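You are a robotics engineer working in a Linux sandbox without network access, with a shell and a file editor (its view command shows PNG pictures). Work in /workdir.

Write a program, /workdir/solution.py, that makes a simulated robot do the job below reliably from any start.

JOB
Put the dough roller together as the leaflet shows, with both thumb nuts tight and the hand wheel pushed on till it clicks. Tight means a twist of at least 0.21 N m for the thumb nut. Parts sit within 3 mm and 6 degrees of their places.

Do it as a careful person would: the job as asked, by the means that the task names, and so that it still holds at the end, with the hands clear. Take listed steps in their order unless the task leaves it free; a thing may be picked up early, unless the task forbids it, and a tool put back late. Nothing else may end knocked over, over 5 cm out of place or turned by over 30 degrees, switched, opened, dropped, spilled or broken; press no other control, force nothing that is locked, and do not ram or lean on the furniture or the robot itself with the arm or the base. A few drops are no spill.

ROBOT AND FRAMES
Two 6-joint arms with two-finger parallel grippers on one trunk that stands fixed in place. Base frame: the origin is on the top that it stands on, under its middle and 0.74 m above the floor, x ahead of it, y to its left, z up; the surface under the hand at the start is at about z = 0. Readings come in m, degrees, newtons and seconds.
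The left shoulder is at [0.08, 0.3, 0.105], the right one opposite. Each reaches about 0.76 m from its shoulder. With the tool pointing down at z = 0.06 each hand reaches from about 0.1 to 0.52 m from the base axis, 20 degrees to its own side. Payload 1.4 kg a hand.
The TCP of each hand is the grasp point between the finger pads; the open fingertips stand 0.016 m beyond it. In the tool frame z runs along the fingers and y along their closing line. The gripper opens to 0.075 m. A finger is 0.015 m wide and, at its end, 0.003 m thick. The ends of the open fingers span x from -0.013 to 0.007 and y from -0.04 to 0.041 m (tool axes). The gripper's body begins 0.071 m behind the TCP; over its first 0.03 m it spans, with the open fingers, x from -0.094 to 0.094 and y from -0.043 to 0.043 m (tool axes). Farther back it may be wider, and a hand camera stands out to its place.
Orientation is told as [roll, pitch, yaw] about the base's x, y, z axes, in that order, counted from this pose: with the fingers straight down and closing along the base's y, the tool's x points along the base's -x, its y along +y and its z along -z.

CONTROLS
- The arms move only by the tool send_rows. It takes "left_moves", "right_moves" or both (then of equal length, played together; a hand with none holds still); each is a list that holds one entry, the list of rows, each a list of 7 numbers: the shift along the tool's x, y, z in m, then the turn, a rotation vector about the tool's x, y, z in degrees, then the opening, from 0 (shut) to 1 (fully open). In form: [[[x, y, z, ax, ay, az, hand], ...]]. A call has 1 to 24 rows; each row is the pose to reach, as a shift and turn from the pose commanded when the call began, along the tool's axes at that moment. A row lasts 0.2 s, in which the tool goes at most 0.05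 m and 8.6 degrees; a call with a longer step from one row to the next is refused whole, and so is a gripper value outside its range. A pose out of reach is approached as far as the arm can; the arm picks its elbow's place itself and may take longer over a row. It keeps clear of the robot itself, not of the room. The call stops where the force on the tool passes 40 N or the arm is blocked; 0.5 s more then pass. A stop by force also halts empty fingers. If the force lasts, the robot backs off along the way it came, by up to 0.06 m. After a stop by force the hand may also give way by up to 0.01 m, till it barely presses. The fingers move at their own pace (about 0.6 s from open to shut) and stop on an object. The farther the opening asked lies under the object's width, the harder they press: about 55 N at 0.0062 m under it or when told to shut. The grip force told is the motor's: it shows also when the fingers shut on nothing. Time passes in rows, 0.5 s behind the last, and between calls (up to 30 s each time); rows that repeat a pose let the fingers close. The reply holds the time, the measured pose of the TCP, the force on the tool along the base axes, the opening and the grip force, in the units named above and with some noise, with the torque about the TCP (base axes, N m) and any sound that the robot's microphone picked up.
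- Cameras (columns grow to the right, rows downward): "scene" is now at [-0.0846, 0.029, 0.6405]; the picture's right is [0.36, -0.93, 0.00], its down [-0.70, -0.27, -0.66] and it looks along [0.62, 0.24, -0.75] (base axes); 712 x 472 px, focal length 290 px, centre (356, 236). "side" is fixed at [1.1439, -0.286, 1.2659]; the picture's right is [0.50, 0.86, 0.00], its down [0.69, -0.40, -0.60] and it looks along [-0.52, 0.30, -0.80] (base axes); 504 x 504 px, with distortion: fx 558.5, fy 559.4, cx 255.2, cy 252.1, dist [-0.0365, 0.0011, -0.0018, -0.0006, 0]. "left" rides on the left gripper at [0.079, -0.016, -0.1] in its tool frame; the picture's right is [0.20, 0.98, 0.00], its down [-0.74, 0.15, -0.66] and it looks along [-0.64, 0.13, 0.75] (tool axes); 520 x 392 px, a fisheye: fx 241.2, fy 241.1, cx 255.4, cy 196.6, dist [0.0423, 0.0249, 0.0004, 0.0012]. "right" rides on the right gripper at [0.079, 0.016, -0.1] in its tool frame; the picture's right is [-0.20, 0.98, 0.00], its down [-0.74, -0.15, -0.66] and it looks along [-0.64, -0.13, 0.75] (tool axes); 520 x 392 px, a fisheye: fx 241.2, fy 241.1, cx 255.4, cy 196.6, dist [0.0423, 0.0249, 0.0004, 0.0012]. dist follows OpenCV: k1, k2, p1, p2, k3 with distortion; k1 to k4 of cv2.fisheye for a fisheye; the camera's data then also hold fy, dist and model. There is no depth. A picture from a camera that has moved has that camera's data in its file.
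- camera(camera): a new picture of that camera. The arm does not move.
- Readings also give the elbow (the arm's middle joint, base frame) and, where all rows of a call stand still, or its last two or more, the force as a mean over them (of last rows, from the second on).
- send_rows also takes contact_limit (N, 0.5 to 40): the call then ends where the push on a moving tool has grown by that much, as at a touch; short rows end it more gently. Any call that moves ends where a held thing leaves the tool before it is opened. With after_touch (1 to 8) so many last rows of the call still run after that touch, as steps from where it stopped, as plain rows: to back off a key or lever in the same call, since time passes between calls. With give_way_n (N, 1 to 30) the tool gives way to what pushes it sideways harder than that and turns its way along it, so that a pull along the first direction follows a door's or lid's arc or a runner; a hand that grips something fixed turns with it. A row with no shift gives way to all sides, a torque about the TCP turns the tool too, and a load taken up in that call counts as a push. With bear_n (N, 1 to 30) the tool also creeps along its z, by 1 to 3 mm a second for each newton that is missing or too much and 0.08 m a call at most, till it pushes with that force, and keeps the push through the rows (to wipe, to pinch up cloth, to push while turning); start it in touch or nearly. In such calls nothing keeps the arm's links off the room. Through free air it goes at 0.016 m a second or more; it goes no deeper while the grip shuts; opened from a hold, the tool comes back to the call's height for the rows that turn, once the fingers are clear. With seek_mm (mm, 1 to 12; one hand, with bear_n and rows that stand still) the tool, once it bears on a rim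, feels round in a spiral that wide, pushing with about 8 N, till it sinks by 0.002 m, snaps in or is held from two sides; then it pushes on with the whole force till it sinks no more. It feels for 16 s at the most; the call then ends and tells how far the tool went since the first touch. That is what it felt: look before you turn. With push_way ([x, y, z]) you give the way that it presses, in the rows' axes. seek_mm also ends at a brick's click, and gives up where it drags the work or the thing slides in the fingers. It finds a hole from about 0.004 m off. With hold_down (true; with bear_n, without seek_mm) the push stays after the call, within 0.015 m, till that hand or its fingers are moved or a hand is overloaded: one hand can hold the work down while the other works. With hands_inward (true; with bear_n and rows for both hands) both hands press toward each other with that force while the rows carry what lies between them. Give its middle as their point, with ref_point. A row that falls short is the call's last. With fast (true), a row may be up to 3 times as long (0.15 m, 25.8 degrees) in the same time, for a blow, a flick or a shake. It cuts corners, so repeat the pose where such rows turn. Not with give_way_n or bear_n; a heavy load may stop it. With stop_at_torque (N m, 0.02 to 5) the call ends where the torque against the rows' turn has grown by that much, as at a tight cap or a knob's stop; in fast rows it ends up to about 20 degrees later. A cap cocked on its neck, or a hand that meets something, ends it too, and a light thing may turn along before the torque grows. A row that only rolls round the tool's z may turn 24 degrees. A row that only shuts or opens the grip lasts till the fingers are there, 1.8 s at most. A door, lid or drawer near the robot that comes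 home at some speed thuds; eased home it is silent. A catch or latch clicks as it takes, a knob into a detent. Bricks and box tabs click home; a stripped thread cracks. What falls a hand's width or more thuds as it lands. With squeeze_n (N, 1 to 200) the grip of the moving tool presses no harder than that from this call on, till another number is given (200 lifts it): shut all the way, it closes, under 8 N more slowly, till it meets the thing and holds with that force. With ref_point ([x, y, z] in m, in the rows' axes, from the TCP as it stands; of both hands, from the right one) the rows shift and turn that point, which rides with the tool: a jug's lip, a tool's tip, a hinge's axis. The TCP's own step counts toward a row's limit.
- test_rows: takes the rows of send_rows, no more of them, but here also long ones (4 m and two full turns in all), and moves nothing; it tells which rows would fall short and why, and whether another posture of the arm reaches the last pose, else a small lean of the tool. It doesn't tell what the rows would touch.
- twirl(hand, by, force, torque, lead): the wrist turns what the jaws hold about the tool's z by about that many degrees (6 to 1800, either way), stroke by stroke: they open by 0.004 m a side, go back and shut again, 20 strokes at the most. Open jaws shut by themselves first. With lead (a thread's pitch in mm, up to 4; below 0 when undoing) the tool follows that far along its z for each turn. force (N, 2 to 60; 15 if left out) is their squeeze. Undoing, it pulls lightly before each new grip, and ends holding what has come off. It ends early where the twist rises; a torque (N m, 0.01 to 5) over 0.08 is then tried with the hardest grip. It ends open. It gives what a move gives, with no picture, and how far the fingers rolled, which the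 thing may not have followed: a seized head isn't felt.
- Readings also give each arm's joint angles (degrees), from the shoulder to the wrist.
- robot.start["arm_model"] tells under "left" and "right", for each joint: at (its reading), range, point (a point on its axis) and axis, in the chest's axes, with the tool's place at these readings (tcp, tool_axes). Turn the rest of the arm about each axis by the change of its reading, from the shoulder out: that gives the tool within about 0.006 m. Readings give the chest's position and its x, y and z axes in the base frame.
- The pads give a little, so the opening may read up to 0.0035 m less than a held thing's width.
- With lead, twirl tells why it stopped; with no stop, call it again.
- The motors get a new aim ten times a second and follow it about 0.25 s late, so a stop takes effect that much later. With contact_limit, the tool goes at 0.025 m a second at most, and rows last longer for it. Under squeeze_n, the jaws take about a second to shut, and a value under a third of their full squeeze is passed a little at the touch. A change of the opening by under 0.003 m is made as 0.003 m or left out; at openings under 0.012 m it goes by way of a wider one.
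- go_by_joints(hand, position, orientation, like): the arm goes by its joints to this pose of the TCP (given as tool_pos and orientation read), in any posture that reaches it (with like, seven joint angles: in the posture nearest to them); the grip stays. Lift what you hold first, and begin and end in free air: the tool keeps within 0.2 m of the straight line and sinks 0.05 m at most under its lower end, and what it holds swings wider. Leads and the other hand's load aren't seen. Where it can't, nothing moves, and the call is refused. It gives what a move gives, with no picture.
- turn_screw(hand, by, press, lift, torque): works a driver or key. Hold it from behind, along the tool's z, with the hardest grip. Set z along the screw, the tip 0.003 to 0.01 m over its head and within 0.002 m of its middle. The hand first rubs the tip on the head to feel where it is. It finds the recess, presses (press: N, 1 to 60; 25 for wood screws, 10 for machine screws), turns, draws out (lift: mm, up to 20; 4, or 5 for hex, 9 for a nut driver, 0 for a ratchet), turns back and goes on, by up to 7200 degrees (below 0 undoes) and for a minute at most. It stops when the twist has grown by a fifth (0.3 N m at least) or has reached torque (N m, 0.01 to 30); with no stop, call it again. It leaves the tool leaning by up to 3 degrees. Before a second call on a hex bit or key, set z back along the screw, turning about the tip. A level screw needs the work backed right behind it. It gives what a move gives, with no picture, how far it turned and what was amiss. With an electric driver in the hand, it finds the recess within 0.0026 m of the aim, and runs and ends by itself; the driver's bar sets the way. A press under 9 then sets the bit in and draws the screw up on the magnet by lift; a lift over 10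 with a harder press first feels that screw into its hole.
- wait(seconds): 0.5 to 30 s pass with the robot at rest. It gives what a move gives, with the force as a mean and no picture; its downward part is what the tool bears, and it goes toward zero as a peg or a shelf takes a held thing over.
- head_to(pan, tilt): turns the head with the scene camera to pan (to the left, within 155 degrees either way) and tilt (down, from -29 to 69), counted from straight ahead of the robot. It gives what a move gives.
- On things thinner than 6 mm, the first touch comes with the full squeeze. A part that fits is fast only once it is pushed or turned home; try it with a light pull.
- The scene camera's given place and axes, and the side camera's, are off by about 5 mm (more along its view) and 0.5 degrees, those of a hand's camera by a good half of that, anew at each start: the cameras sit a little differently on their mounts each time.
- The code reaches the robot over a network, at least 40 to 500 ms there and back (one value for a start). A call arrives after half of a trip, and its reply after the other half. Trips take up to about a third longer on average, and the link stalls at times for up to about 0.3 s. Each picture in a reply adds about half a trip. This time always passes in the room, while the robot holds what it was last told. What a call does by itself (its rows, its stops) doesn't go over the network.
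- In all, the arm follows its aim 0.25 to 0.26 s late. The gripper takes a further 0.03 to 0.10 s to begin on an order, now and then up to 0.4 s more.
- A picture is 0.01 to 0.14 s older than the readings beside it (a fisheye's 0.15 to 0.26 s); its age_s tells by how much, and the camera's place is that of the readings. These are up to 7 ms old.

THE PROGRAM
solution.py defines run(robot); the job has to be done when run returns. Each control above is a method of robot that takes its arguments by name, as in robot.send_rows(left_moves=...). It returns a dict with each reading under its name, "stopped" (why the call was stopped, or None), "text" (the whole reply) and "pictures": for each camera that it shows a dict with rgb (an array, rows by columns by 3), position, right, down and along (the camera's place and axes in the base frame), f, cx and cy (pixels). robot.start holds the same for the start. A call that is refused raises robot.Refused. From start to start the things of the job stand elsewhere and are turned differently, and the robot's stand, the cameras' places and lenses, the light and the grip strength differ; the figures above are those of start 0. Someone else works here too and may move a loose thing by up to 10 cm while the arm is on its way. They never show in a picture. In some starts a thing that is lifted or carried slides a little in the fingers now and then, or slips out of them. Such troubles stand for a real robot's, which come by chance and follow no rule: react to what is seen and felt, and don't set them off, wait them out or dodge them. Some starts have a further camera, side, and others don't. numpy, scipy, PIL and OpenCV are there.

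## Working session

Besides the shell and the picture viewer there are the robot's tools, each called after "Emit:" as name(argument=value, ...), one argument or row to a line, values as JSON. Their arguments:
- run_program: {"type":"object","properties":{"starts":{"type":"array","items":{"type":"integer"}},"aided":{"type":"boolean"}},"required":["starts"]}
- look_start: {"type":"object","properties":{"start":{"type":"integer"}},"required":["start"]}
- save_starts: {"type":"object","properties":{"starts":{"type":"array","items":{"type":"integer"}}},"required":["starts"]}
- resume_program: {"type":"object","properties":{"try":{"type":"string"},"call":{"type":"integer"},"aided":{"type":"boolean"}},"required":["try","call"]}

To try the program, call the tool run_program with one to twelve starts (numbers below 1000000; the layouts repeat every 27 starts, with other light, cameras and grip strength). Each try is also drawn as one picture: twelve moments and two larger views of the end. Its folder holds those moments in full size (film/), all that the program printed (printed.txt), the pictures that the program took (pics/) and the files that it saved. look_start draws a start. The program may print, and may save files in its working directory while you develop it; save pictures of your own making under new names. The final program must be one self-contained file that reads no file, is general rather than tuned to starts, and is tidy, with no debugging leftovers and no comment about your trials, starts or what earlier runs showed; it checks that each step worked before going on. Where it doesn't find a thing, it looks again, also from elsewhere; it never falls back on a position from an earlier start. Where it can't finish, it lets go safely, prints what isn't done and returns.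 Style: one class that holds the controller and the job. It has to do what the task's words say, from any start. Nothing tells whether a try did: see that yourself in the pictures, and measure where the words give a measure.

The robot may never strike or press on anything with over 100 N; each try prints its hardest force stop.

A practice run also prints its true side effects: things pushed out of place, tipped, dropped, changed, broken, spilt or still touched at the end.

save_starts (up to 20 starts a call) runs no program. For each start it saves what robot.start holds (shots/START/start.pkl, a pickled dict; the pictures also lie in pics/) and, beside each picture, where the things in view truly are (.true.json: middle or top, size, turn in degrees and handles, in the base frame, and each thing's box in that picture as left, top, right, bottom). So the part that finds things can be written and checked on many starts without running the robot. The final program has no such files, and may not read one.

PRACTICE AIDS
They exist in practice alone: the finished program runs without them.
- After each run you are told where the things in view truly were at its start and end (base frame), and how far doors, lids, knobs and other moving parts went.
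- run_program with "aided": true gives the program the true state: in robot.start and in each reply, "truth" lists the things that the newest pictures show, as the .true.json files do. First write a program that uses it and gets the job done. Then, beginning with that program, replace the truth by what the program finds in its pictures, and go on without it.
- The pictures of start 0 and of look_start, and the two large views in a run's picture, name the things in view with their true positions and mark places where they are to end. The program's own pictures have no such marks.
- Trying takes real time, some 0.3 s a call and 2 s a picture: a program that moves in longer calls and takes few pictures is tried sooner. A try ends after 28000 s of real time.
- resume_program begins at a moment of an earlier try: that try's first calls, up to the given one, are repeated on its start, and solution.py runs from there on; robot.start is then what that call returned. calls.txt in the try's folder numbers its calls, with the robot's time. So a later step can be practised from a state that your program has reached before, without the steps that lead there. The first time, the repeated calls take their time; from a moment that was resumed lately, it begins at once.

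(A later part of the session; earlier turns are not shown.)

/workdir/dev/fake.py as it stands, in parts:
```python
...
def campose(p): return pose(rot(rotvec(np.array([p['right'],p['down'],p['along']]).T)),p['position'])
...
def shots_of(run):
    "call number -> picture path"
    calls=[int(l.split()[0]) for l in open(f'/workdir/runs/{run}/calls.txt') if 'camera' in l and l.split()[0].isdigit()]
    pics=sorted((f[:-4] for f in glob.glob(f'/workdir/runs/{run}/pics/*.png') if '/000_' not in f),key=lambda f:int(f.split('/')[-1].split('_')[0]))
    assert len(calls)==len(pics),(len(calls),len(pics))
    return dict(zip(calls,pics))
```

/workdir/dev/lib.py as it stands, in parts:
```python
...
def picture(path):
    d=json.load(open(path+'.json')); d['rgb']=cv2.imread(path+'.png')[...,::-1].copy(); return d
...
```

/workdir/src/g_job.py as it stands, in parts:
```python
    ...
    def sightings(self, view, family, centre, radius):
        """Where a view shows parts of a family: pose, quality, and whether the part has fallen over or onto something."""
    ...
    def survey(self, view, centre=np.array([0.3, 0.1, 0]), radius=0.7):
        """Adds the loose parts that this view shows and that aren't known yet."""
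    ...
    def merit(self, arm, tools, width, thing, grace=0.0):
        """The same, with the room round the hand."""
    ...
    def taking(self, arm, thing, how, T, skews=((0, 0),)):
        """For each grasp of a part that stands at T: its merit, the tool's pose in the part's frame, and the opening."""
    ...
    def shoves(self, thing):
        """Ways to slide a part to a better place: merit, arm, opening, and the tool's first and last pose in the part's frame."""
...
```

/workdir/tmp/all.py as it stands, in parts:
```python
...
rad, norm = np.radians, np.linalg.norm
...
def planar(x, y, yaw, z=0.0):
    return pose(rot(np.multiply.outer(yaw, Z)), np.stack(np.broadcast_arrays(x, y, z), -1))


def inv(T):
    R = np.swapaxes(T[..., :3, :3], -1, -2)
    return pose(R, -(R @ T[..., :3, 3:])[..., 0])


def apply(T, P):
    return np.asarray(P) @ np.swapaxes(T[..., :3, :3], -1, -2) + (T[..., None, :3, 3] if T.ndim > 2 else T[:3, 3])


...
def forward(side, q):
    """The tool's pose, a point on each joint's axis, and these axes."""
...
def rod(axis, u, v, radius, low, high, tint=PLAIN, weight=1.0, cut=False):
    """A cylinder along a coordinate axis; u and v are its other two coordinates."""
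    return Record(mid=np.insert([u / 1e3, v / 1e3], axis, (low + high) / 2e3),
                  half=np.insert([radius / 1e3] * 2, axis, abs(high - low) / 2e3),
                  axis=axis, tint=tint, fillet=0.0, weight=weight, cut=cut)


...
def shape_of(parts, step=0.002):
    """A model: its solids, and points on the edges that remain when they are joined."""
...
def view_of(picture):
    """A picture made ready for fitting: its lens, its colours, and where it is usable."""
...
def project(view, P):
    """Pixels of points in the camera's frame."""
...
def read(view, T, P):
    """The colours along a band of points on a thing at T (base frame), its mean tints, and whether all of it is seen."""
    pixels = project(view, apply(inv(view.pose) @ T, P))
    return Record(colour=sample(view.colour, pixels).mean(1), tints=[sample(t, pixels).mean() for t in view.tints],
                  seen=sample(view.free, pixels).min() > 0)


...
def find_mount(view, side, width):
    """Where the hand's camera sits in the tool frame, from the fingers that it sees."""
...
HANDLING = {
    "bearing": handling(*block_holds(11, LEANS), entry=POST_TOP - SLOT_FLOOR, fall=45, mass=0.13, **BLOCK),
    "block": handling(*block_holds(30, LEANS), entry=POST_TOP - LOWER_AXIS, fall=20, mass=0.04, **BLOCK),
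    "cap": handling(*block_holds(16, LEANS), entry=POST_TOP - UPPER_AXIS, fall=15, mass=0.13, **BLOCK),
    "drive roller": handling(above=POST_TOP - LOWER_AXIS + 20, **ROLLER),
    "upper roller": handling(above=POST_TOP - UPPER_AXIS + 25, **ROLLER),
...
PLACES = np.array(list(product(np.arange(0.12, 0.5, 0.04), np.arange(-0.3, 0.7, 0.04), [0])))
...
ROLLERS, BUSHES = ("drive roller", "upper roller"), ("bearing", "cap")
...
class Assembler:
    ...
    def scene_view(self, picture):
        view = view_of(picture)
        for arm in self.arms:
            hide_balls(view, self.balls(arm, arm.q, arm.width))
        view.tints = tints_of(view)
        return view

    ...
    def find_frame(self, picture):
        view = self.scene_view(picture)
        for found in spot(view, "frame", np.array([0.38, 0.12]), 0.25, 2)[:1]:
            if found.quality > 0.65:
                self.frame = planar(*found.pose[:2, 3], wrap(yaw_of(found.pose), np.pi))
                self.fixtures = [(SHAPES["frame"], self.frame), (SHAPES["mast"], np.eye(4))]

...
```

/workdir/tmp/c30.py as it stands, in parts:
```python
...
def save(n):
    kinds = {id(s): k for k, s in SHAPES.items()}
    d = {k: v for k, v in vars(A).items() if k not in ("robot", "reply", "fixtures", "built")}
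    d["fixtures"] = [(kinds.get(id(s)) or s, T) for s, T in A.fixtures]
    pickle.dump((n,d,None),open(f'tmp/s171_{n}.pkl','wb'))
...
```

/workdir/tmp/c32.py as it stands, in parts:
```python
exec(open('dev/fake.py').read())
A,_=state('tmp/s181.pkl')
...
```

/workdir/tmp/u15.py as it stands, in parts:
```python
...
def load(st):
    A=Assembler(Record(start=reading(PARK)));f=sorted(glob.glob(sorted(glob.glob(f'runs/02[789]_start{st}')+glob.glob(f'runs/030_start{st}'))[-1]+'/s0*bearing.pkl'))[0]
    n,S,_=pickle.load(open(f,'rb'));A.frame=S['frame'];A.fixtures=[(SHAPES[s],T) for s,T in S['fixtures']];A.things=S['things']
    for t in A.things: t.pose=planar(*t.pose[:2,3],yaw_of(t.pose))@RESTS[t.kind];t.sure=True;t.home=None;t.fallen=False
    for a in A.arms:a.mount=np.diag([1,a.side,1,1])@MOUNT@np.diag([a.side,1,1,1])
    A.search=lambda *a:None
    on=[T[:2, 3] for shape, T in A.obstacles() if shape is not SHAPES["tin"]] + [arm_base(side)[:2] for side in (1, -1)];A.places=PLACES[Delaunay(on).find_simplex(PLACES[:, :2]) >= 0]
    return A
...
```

```bash
cd /workdir && cat > tmp/c33.py <<'E'
exec(open('dev/fake.py').read())
import json
from PIL import Image
R='runs/056_start208/pics/'
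for f in glob.glob('shots/208/pics/*scene*.true.json'):
    j=json.load(open(f));print([(t.get('name'),t.get('middle')) for t in (j if isinstance(j,list) else j['things'])])
P0=np.array([.03,.054,.01]);out=[]
for f in sorted(glob.glob(R+'*.png')):
    v=view_of(picture(f[:-4])) if 'side' not in f else None
    if v is None: continue
    Q=apply(inv(v.pose),P0);px=project(v,Q)
    if Q[2]>.05 and 30<px[0]<v.rgb.shape[1]-30 and 30<px[1]<v.rgb.shape[0]-(130 if v.fisheye else 30): out.append((norm(Q),f,v,px))
print([(round(float(o[0]),2),o[1].split('/')[-1]) for o in out])
tiles=[]
for d,f,v,px in sorted(out,key=lambda o:o[0])[:4]+[o for o in out if 'scene' in o[1]][:3:2]:
    s=3 if v.fisheye else 5;h=210//s
    M=np.float32([[s,0,210-s*px[0]],[0,s,210-s*px[1]]]);im=cv2.warpAffine(v.rgb,M,(420,420),flags=cv2.INTER_CUBIC)
    a=np.linspace(0,2*np.pi,40)
    for q in project(v,apply(inv(v.pose),np.c_[.062*np.cos(a),.062*np.sin(a),0*a])): cv2.circle(im,tuple(map(int,M@np.r_[q,1])),1,(0,255,0),-1)
    cv2.putText(im,f.split('/')[-1],(4,14),0,.5,(255,255,0));tiles.append(im)
Image.fromarray(np.vstack([np.hstack(tiles[:3]),np.hstack(tiles[3:6])])).save('tmp/v208.png')
E
python3 tmp/c33.py; sed -n 40,140p src/c_models.py; grep -n "def obstacles" -A14 src/*.py; grep -n "def room" -A22 src/f_control.py
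```

```text
[(0.63, '000_scene.png'), (0.39, '009_right.png'), (0.64, '016_scene.png'), (0.63, '019_scene.png'), (0.64, '025_scene.png'), (0.19, '030_left.png'), (0.23, '032_left.png'), (0.17, '036_left.png'), (0.3, '056_right.png'), (0.24, '063_left.png'), (0.23, '066_left.png'), (0.42, '083_left.png'), (0.23, '110_left.png'), (0.25, '112_left.png'), (0.31, '118_right.png'), (0.28, '122_right.png'), (0.25, '128_left.png'), (0.36, '130_left.png'), (0.43, '140_right.png'), (0.5, '162_left.png'), (0.44, '166_left.png'), (0.43, '217_left.png'), (0.31, '245_right.png'), (0.22, '247_right.png'), (0.34, '250_right.png'), (0.22, '300_left.png'), (0.39, '307_left.png'), (0.34, '391_right.png'), (0.27, '397_left.png'), (0.32, '399_left.png'), (0.64, '416_scene.png'), (0.63, '418_scene.png'), (0.64, '422_scene.png'), (0.64, '444_scene.png'), (0.63, '446_scene.png'), (0.64, '450_scene.png'), (0.38, '465_right.png'), (0.31, '470_left.png'), (0.64, '481_scene.png'), (0.63, '483_scene.png'), (0.64, '487_scene.png'), (0.38, '502_right.png')]

def wheel_shape(*knob):
    """Seen edge on, only the short ends of its outline tell how far off the wheel is, so they count more and all has to fit."""
    solids = [rod(1, 0, 0, 42.2, -8, 8, RED), rod(1, 0, 0, 16, -9.5, 9.5, RED, 0.1), *knob]
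    hollows = [rod(1, 0, 0, *size, weight=0.1, cut=True) for size in ((7.3, -9.5, 9.5), (33.9, 7, 8), (33.9, -8, -7))]
    shape = shape_of(solids + hollows, 0.0015)
    shape.weight[shape.flank != 0] *= 4
    shape.weight[shape.P[:, 1] < -0.035] = 4
    shape.good_fit = 1.0
    return shape


SHAPES = {
    "frame": shape_of(frame_solids()),
    "bearing": shape_of(block_solids(BRASS_HEIGHT, BRASS, [BRASS_HEIGHT]), 0.001),
    "cap": shape_of(block_solids(BRASS_HEIGHT, BRASS, [0]), 0.001),
    "block": shape_of(block_solids(BLUE_HEIGHT, BLUE, [0, BLUE_HEIGHT]), 0.001),
    "drive roller": shape_of(roller_solids(154.5) + [rod(1, 0, 0, 8.5, -136.5, -132.5)]),
    "upper roller": shape_of(roller_solids(134.5)),
    "bridge": shape_of(bridge_solids(), 0.0015),
    "nut": shape_of([rod(2, 0, 0, 15.1, 6.25, 18, BLACK), rod(2, 0, 0, 9.9, 0, 6.25, weight=0.5),
                     rod(2, 0, 0, 4.8, 0, 18, cut=True)], 0.001),
    "plate": shape_of([box(-27.5, 27.5, -95.7, 95.7, 0, 12, WHITE, 0.3)]
                      + [rod(2, 0, s * PLATE_Y, 4.5, 0, 12, cut=True) for s in (-1, 1)], 0.0015),
    "wheel": wheel_shape(rod(1, 0, 33.5, 8, -35.3, -8, BLACK, 0.3)),
    "tin": shape_of([rod(2, 0, 0, 66, 0, 164, weight=0.5), rod(2, 0, 0, 67.5, 155, 164), rod(2, 0, 0, 66.4, 48, 108),
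                     rod(2, 0, 0, 12, 164, 178)], 0.005),
    "mast": shape_of([rod(2, 0, 0, 62, 0, 650)], 0.05),
    "cradle": shape_of([box(-45, 45, -110, 110, -34, -28)] + [box(-45, 45, s * 110, s * 122, -34, -4) for s in (-1, 1)], 0.05),
    "stand": shape_of([box(-38, 38, -24, 24, -52, -46), box(-30, 30, -13, 13, -46, -26)], 0.05),
    "leaflet": shape_of([box(0, 3, -212, 212, 0, 303, WHITE)], 0.006),
}

# What is sought of a part in its seat: there the wheel may turn, and its knob be anywhere.
SEATED = SHAPES | {"wheel": wheel_shape()}

# How each thing stands before it is handled, above its place on the table.
RESTS = {kind: np.eye(4) for kind in SHAPES} | {
    "drive roller": shift(0.034 * Z), "upper roller": shift(0.034 * Z), "wheel": shift(0.052 * Z),
    "leaflet": pose(rot(rad(30) * Y))}

# How things may lie on the bare table: the blocks upright, on one of four sides, or upside down.
# A bearing that is upside down is a cap.
BLOCKS = ("bearing", "cap", "block")
SIDES = rot(np.array([0 * X, X, Y, -X, -Y, 2 * Y]) * np.pi / 2)
LIES = {kind: pose(SIDES, np.outer(np.abs(SIDES[:, 2]) @ SHAPES[kind].extent, Z)) @ shift(-SHAPES[kind].centre) for kind in BLOCKS}
LIES |= {kind: shift([0.023 * ("roller" in kind) * Z]) for kind in SHAPES if kind not in BLOCKS}
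FLIPS = {kind: pose(rot(np.pi * Y), 2 * SHAPES[kind].centre) for kind in SHAPES}

# The turn about the upright after which a thing looks the same, or within which it is sought.
PERIODS = {"nut": 0.1, "bearing": np.pi, "cap": np.pi, "block": np.pi, "plate": np.pi, "bridge": np.pi,
           "frame": np.pi, "leaflet": np.pi}

# The left hand's camera in the tool frame, and its fingers' outlines from their inner faces. The right is mirrored.
MOUNT = pose(Rotation.from_matrix([[0.20282, -0.73845, -0.64308], [0.97922, 0.15315, 0.13296],
                                   [0.0003, -0.65669, 0.75416]]).as_matrix(), [0.07905, -0.0161, -0.1001])
FINGERS = np.array([
    [[5.6, 24.3, -68.0], [7.1, 22.7, -49.3], [7.1, 7.1, -12.4], [7.3, 2.5, 12.9],
     [-4.0, 0.3, 15.3], [-19.7, 0.5, -2.1], [-45.7, 2.0, -33.2], [-80.0, 2.0, -68.0]],
    [[6.6, -25.0, -61.5], [6.8, -24.9, -54.4], [6.6, -7.4, -12.3], [7.1, -2.8, 11.7],
     [-3.0, 0.2, 14.4], [-20.8, -0.3, -2.9], [-51.7, -1.9, -46.6], [-80.0, -2.0, -68.0]]]) / 1e3
FULL_OPENING = 0.075


src/f_control.py:56:    def obstacles(self, without=None):
src/f_control.py-57-        return self.fixtures + [(SHAPES[t.kind], t.pose) for t in self.things + self.fitted
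src/f_control.py-58-                                if t is not without and not any(t is arm.held for arm in self.arms)]
src/f_control.py-59-
src/f_control.py-60-    def room(self, arm, q, width, without=None, floor=-0.006):
src/f_control.py-61-        """For each posture, how far the arm and what it holds stay from everything else."""
src/f_control.py-62-        balls, hand = self.balls(arm, q, width), hand_balls(arm.side, width)
src/f_control.py-63-        T, points, axes = forward(arm.side, q)
src/f_control.py-64-        rooms = [((points[..., 4, :] - points[..., 0, :]) * np.cross(axes[..., 1, :], Z)).sum(-1) - 0.06,
src/f_control.py-65-                 room_at_bases(apply(T, hand[..., :3]), hand[..., 3])]
src/f_control.py-66-        if arm.held and arm.held is not without:
src/f_control.py-67-            P, links = SHAPES[arm.held.kind].P, link_balls(points, axes)[..., :10, None, :]
src/f_control.py-68-            P = apply(self.tool(arm, q) @ arm.held.grip, P[::len(P) // 250 + 1])
src/f_control.py-69-            rooms += [room_at_bases(P, -0.02), (norm(P[..., None, ::3, :] - links[..., :3], axis=-1) - links[..., 3]).min((-1, -2))]
src/f_control.py-70-            balls = np.concatenate([balls, np.concatenate([P, 0 * P[..., :1]], -1)], -2)
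60:    def room(self, arm, q, width, without=None, floor=-0.006):
61-        """For each posture, how far the arm and what it holds stay from everything else."""
62-        balls, hand = self.balls(arm, q, width), hand_balls(arm.side, width)
63-        T, points, axes = forward(arm.side, q)
64-        rooms = [((points[..., 4, :] - points[..., 0, :]) * np.cross(axes[..., 1, :], Z)).sum(-1) - 0.06,
65-                 room_at_bases(apply(T, hand[..., :3]), hand[..., 3])]
66-        if arm.held and arm.held is not without:
67-            P, links = SHAPES[arm.held.kind].P, link_balls(points, axes)[..., :10, None, :]
68-            P = apply(self.tool(arm, q) @ arm.held.grip, P[::len(P) // 250 + 1])
69-            rooms += [room_at_bases(P, -0.02), (norm(P[..., None, ::3, :] - links[..., :3], axis=-1) - links[..., 3]).min((-1, -2))]
70-            balls = np.concatenate([balls, np.concatenate([P, 0 * P[..., :1]], -1)], -2)
71-        rooms.append(room_for(balls[..., :3], balls[..., 3], self.obstacles(without)))
72-        return np.minimum(np.min(rooms, 0), room_below(balls) - floor)
73-
74-    # ------------------------------------------------------------ moving
75-
76-    def bend(self, arm, q, force, point):
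77-        """How far the aim must lie beyond a posture for this force at a point."""
78-        return np.asarray(force) @ self.motion(arm, point, q)[:3] / STIFFNESS
79-
80-    def sag(self, arm, q):
81-        if not arm.held:
82-            return 0 * q
```

View /workdir/tmp/v208.png

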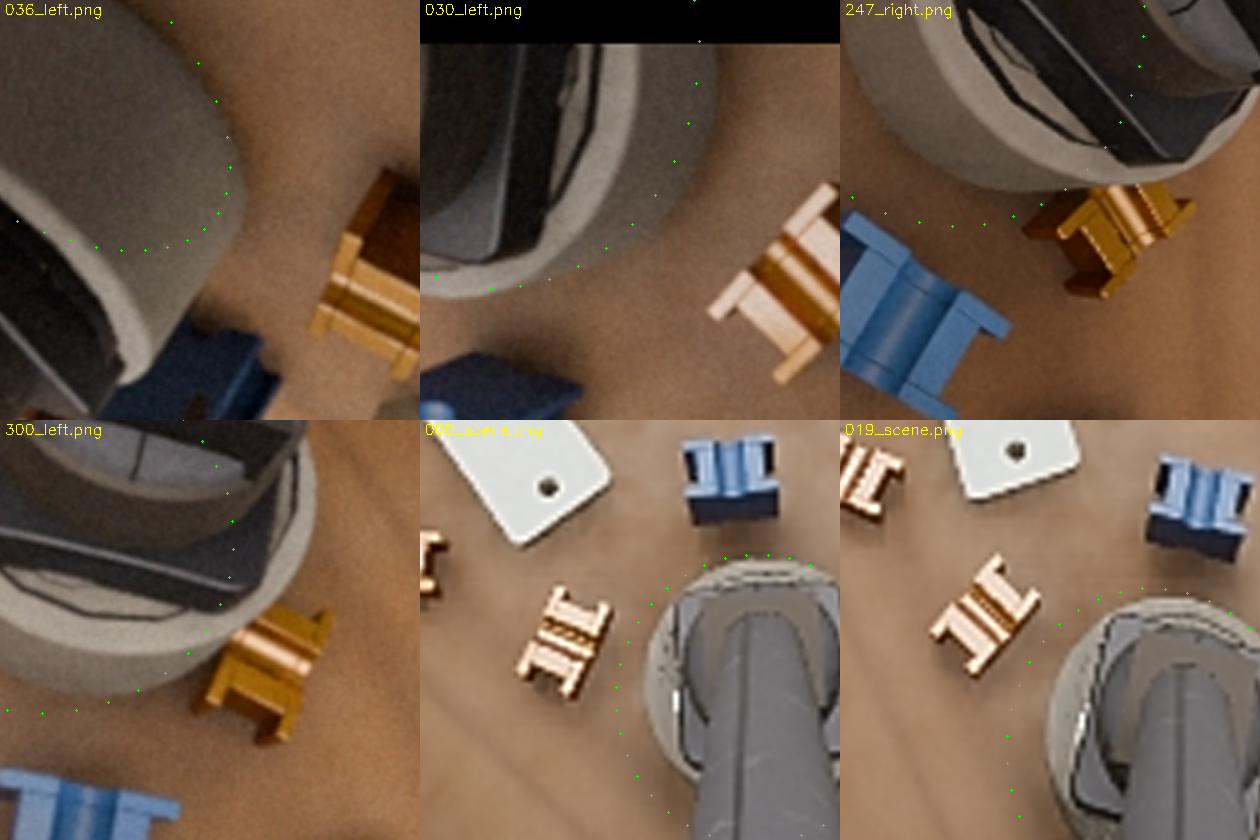

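```bash
cd /workdir && cat > tmp/c34.py <<'E'
exec(open('dev/fake.py').read())
from PIL import Image
R='runs/056_start208/pics/'
P0=np.array([.02,.04,.0]);tiles=[]
for n in '019_scene 128_left 247_right 250_right 300_left 391_right 397_left 399_left 416_scene 418_scene 465_right 470_left'.split():
    v=view_of(picture(R+n));Q=apply(inv(v.pose),P0);px=project(v,Q);s=norm(Q)/v.focal[0]*1500
    M=np.float32([[s,0,150-s*px[0]],[0,s,150-s*px[1]]]);im=cv2.warpAffine(v.rgb,M,(300,300),flags=cv2.INTER_CUBIC)
    a=np.linspace(0,2*np.pi,40)
    for q in project(v,apply(inv(v.pose),np.c_[.062*np.cos(a),.062*np.sin(a),0*a])): cv2.circle(im,tuple(map(int,M@np.r_[q,1])),1,(0,255,0),-1)
    cv2.circle(im,tuple(map(int,M@np.r_[project(v,apply(inv(v.pose),np.array([.03,.054,.02]))),1])),3,(255,0,255),-1)
    cv2.putText(im,n,(4,14),0,.5,(255,255,0));tiles.append(im)
Image.fromarray(np.vstack([np.hstack(tiles[k:k+4]) for k in (0,4,8)])).save('tmp/v208.png')
print({v.split('/')[-1]:k for k,v in shots_of('056_start208').items() if 335<k<365})
E
python3 tmp/c34.py; sed -n 330,366p runs/056_start208/calls.txt | tr '\n' ';'; sed -n 328,420p src/g_job.py
```

```text
{'385_left': 337, '391_right': 343, '397_left': 348, '399_left': 350, '404_right': 355, '410_left': 360}
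330 797.0 s send_rows;331 798.2 s send_rows;332 801.5 s send_rows;333 802.9 s send_rows;334 803.0 s camera;335 809.8 s send_rows;336 811.7 s send_rows;337 811.8 s camera;338 818.2 s send_rows;339 823.6 s send_rows;340 825.1 s send_rows;341 830.7 s send_rows;342 832.9 s send_rows;343 833.0 s camera;344 843.1 s send_rows;345 845.1 s send_rows;346 850.7 s send_rows;347 855.0 s send_rows;348 855.1 s camera;349 862.0 s send_rows;350 862.1 s camera;351 871.7 s send_rows;352 876.0 s send_rows;353 881.5 s send_rows;354 884.4 s send_rows;355 884.5 s camera;356 893.8 s send_rows;357 896.8 s send_rows;358 902.2 s send_rows;359 905.7 s send_rows;360 905.8 s camera;361 916.2 s send_rows;362 919.4 s send_rows;363 922.0 s send_rows;364 925.5 s send_rows;365 927.4 s head_to;366 927.5 s camera;                yield merit.max() + gain - slant, arm, gape, *inv(thing.pose) @ tools[1:, merit.argmax()]
```

View /workdir/tmp/v208.png

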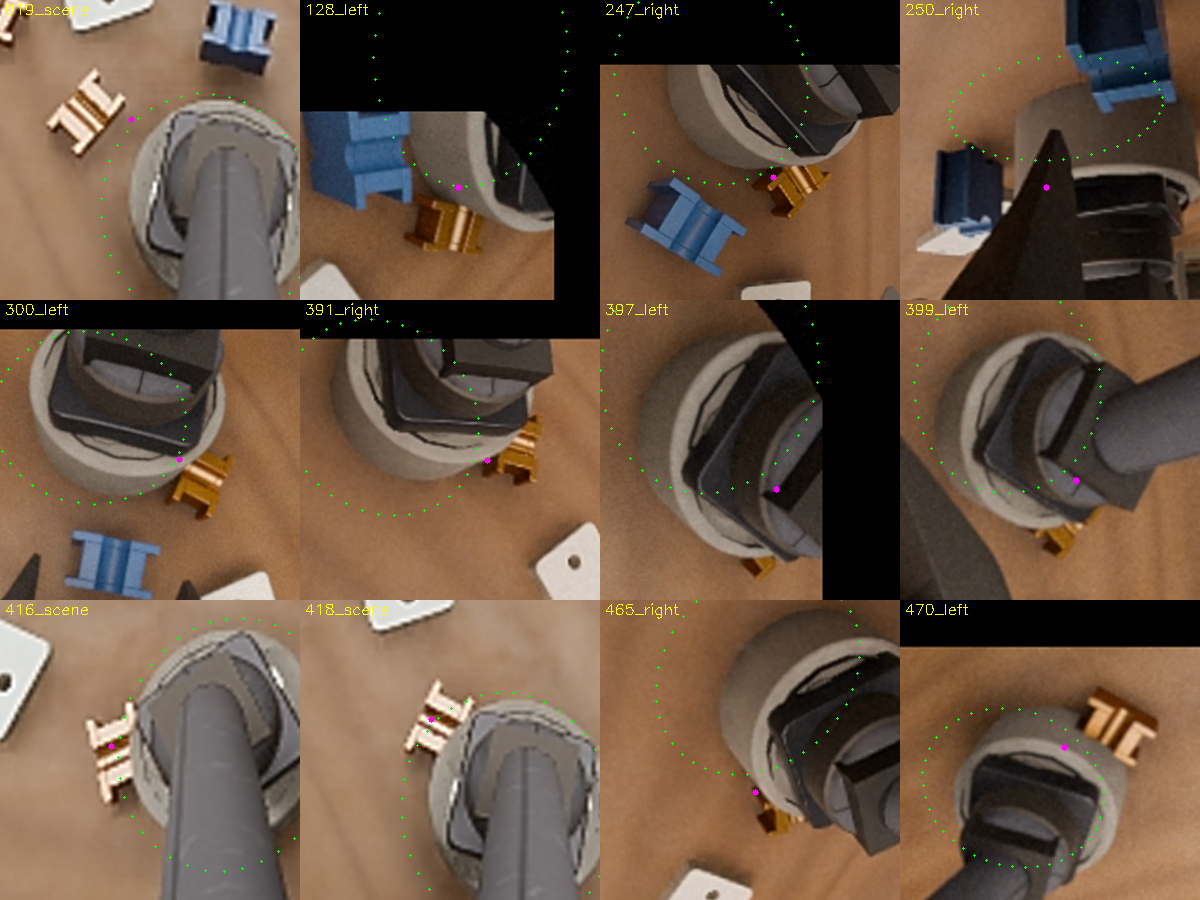

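```bash
cd /workdir && cat > tmp/c35.py <<'E'
exec(open('dev/fake.py').read())
R='runs/056_start208/pics/'
d=pickle.load(open('shots/208/start.pkl','rb'))
A=Assembler(Record(start=d));A.find_frame(picture(R+'000_scene'))
for arm in A.arms:
    arm.told=inv(forward(arm.side,arm.q)[0])@campose(d['pictures'][arm.name])
    arm.mount=find_mount(view_of(picture(R+'000_'+arm.name)),arm.side,arm.width)
A.arms[0].q=rad([145,45,25,80,0,0]);A.arms[1].q=rad([-130,20,62,80,0,0])
A.places=PLACES
for r in (62,45):
    A.fixtures[1]=(shape_of([rod(2,0,0,r,0,650)],.05),np.eye(4))
    for n in ('416','418','422'):
        A.things=[];v=A.scene_view(picture(R+n+'_scene'))
        s=[(T[:2,3].round(3),round(float(q),2)) for T,q,_ in A.sightings(v,BUSHES,np.array([.03,.05,0]),.1)]
        A.survey(v,np.array([.03,.05,0]),.1);print(r,n,'sighted',s,'kept',[t.kind for t in A.things if t.kind in BUSHES])
    t=Record(kind='cap',pose=planar(.03,.054,rad(-12)),fallen=False,home=None,sure=True);A.things=[t]
    for yaw in (-12,-102):
        t.pose=planar(.03,.054,rad(yaw));how=HANDLING['cap']
        print('  yaw',yaw,'grasp merit',[float(A.taking(a,t,how,t.pose,how.skews).merit.max().round(1)) for a in A.arms],'shoves',[round(float(s[0]),1) for s in A.shoves(t)])
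E
python3 tmp/c35.py
cat > tmp/c36.py <<'E'
import numpy as np
# bush-low far, bush-low near, cap far, cap near, block far, block near, long, short, bridge, board+, board-, nut far, nut near, wheel
D={
183:[(418,270,60,-89),(421,39,60,91),(418,270,127,-89),(421,39,127,-89),(418,270,94,91),(421,39,94,91),(420,150,69,1),(420,161,116,1),(419,154,149,91),(488,155,84,-89),(351,154,84,-89),(446,269,155,0),(449,40,155,0),(422,-3,69,1)],
184:[(395,242,60,88),(386,11,60,-92),(394,242,127,-92),(386,12,127,88),(395,242,94,88),(386,11,94,-92),(390,122,69,-2),(391,133,116,-2),(391,125,149,-92),(459,123,84,-92),(323,129,84,88),(423,240,155,0),(415,10,155,0),(385,-31,69,-2)],
185:[(415,323,60,86),(397,93,60,86),(414,323,127,-94),(397,92,127,-95),(414,323,94,-94),(397,93,94,84),(406,204,69,-4),(406,214,116,-4),(406,207,149,86),(474,202,84,-94),(338,213,84,-94),(442,320,155,0),(425,91,155,0),(394,50,69,-4)],
186:[(357,326,60,90),(357,95,60,90),(358,326,127,-90),(357,95,127,90),(358,326,94,90),(357,95,94,-90),(357,206,69,0),(358,217,116,0),(358,209,149,-90),(426,210,84,-90),(289,210,84,-90),(386,325,155,0),(386,95,155,0),(357,53,69,180)],
187:[(409,233,60,83),(380,4,60,82),(408,233,127,-97),(380,4,127,-97),(409,233,94,83),(380,4,94,-97),(393,114,69,-7),(395,125,116,-7),(395,118,149,-97),(461,110,84,83),(326,127,84,-97),(436,229,155,0),(408,1,155,0),(375,-38,69,-7)],
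188:[(359,194,60,-104),(303,-29,60,-104),(359,195,127,-104),(303,-30,127,-104),(359,194,94,-104),(304,-30,94,-104),(330,78,69,-14),(333,89,116,-14),(332,82,149,76),(397,66,84,76),(265,99,84,77),(386,187,155,0),(331,-36,155,0),(293,-71,69,-14)],
189:[(385,376,60,94),(399,145,60,93),(385,376,127,-86),(399,145,127,-86),(385,376,94,-86),(399,145,94,93),(392,256,69,3),(392,267,116,4),(392,260,149,94),(461,265,84,-86),(324,256,84,94),(413,377,155,0),(428,147,155,0),(401,103,69,3)],
190:[(396,299,60,-91),(391,67,60,-91),(396,299,127,-91),(392,68,127,-92),(396,299,94,-91),(391,68,94,89),(393,179,69,-1),(394,189,116,-1),(394,183,149,89),(462,181,84,-91),(326,185,84,89),(424,297,155,0),(420,67,155,0),(390,25,69,-1)],
191:[(310,361,60,101),(352,134,60,100),(311,361,127,-79),(352,135,127,-79),(311,361,94,101),(352,134,94,100),(332,244,69,10),(331,254,116,10),(332,248,149,-79),(398,260,84,-79),(264,235,84,-79),(338,366,155,0),(380,140,155,0),(359,92,69,10)]}
L=[];W=[]
for k,v in D.items():
    v=np.array(v,float);c=v[:6,:2].mean(0);y=v[0:6:2,:2].mean(0)-c;y/=np.linalg.norm(y);x=np.array([y[1],-y[0]])
    L.append(np.c_[(v[:,:2]-c)@x,(v[:,:2]-c)@y,v[:,2]]);a=(v[:,3]-np.degrees(np.arctan2(x[1],x[0]))+45)%90-45;a[11:13]=0;W.append(abs(a).max())
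L=np.array(L);m=np.median(L,0);print(m.round(1).tolist())
for k,l,w in zip(D,L,W): print(k,'largest offset %.1f mm, %.1f deg'%(np.linalg.norm(l-m,axis=1).max(),w))
E
python3 tmp/c36.py; ls runs/056_start183/film | tail -5; python3 - <<'E'
import glob
from PIL import Image
out=Image.new('RGB',(1260,840))
for k,s in enumerate(range(183,192)):
    im=Image.open(f'/workdir/runs/056_start{s}/film.png');f=sorted(glob.glob(f'/workdir/runs/056_start{s}/film/*'))
    f=[p for p in f if Image.open(p).size[0]>600][-1];im=Image.open(f).convert('RGB');w,h=im.size
    out.paste(im.crop((w*.27,h*.12,w*.82,h*.67)).resize((420,280),Image.LANCZOS),(k%3*420,k//3*280))
out.save('/workdir/tmp/ends.png')
E
```

```text
62 416 sighted [(array([0.026, 0.052]), 0.76)] kept []
62 418 sighted [] kept []
62 422 sighted [(array([0.032, 0.052]), 0.75)] kept []
  yaw -12 grasp merit [-7.3, -inf] shoves [-inf, -inf]
  yaw -102 grasp merit [-inf, -inf] shoves []
45 416 sighted [(array([0.026, 0.052]), 0.76)] kept []
45 418 sighted [(array([0.031, 0.052]), 0.67)] kept ['bearing']
45 422 sighted [(array([0.032, 0.052]), 0.75)] kept []
  yaw -12 grasp merit [-3.4, -6.6] shoves [-0.9, -inf, -1.9, -inf, -inf, -inf, -inf, -inf, -inf, -inf, -1.3, -2.1]
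  yaw -102 grasp merit [-3.8, -4.0] shoves [-1.9, -5.8, -inf, -inf, -inf, -inf, -inf, -inf]
[[0.0, 115.5, 60.0], [-0.0, -115.5, 60.0], [-0.0, 115.5, 127.0], [0.0, -115.5, 127.0], [0.1, 115.5, 94.0], [0.0, -115.5, 94.0], [-0.2, -4.5, 69.0], [0.4, 6.5, 116.0], [0.7, -0.5, 149.0], [68.5, -0.3, 84.0], [-68.2, -0.1, 84.0], [28.0, 114.6, 155.0], [28.6, -115.1, 155.0], [0.1, -157.8, 69.0]]
183 largest offset 1.2 mm, 0.3 deg
184 largest offset 1.1 mm, 0.2 deg
185 largest offset 1.0 mm, 1.7 deg
186 largest offset 1.0 mm, 0.2 deg
187 largest offset 1.3 mm, 0.9 deg
188 largest offset 0.8 mm, 1.0 deg
189 largest offset 0.9 mm, 0.5 deg
190 largest offset 0.9 mm, 0.8 deg
191 largest offset 1.0 mm, 0.7 deg
07_789s.png
08_974s.png
09_1204s.png
10_1490s.png
11_1791s.png
```

View /workdir/tmp/ends.png

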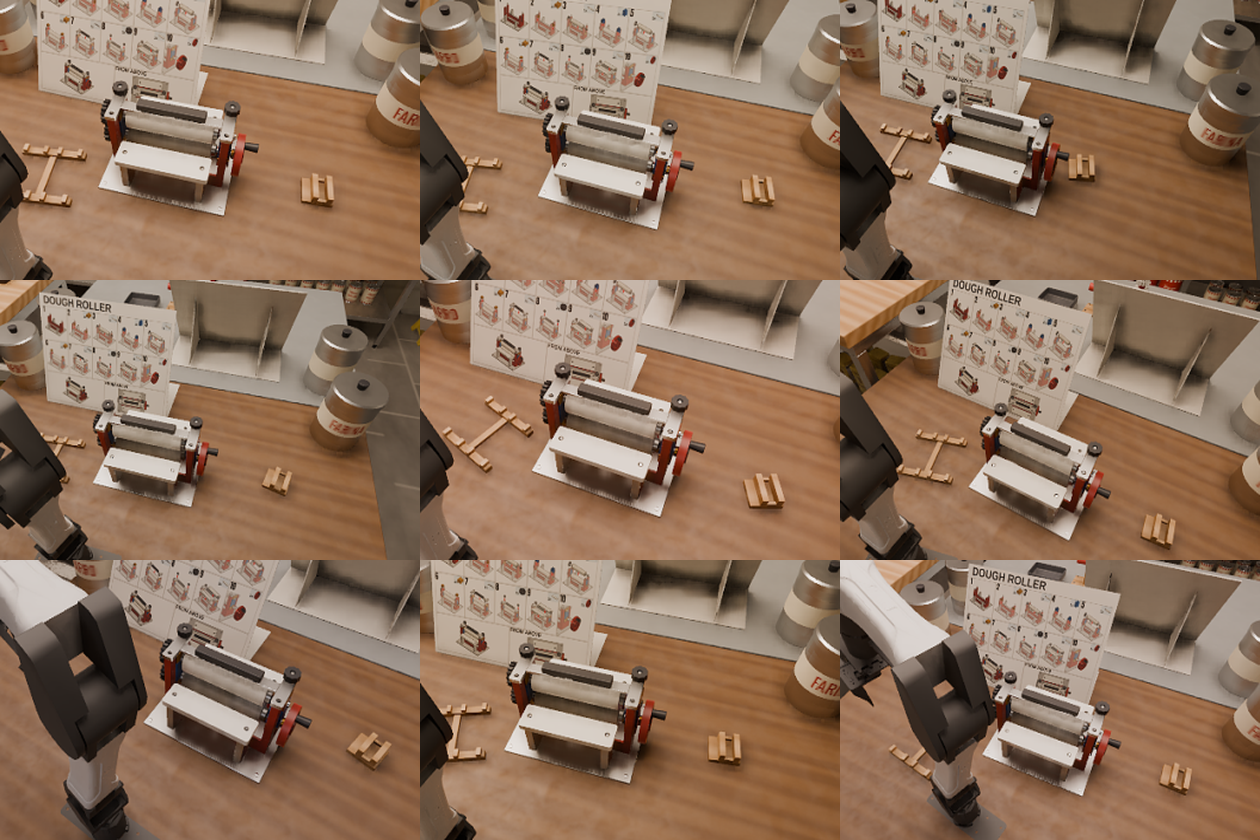

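```bash
cd /workdir; cmp solution.py runs/056_start208/solution.py && echo "identical to the tested file"; grep -nE "open\(|pickle|truth|imwrite|\.save\(|print\(|^class |^def run|^import|^from" solution.py; grep -niE "trial|earlier|debug|start [0-9]" solution.py; tail -45 solution.py
```

```text
identical to the tested file
7:from contextlib import suppress
8:from itertools import product
9:from types import SimpleNamespace as Record
11:import cv2
12:import numpy as np
13:from scipy.spatial import Delaunay
14:from scipy.spatial.transform import Rotation
975:class Assembler:
2116:            print(f"Done: all parts are seated, the nuts took {twists[0]:.2f} and {twists[1]:.2f} N m, and the wheel clicked.")
2118:            print(f"Stopped: {trouble}. Not done: {', '.join(kind for kind, _ in undone)}.")
2123:def run(robot):
        lost = None
        for _ in range(20):
            plan, known = self.choose(kind, seat), len(self.things)
            try:
                if self.carry_out(plan):
                    return plan.thing
            except InterruptedError:
                self.rise(plan.arm, 0.02)
            lost = plan.thing if len(self.things) < known else lost
            thing = lost and self.missing(family_of(lost.kind)) > 0 and self.recover(lost, seat)
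            if thing:
                return thing
        raise RuntimeError(f"the {kind} couldn't be put in")

    def withdraw(self):
        """Puts back what is still held, and takes the hands clear."""
        for arm in sorted(self.arms, key=lambda arm: not arm.held):
            with suppress(*TROUBLES, self.robot.Refused):
                if arm.held:
                    self.put_down(arm, arm.held.home)
            with suppress(*TROUBLES, self.robot.Refused):
                self.travel(arm, self.parked(arm))

    def work(self):
        undone, twists = [(kind, seat) for kind, seats in STEPS for seat in seats], []
        try:
            self.get_ready()
            while undone:
                kind, seat = undone[0]
                thing = self.fit_part(kind, seat)
                if kind == "nut":
                    twists.append(self.screw(thing, seat))
                elif kind == "wheel":
                    self.push_on(thing, seat)
                self.built = joined(self.built, SHAPES[kind], (inv(self.frame) @ thing.pose)[:3, 3])
                undone.pop(0)
            print(f"Done: all parts are seated, the nuts took {twists[0]:.2f} and {twists[1]:.2f} N m, and the wheel clicked.")
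        except (*TROUBLES, self.robot.Refused) as trouble:
            print(f"Stopped: {trouble}. Not done: {', '.join(kind for kind, _ in undone)}.")
        if self.frame is not None:
            self.withdraw()


def run(robot):
    Assembler(robot).work()
```

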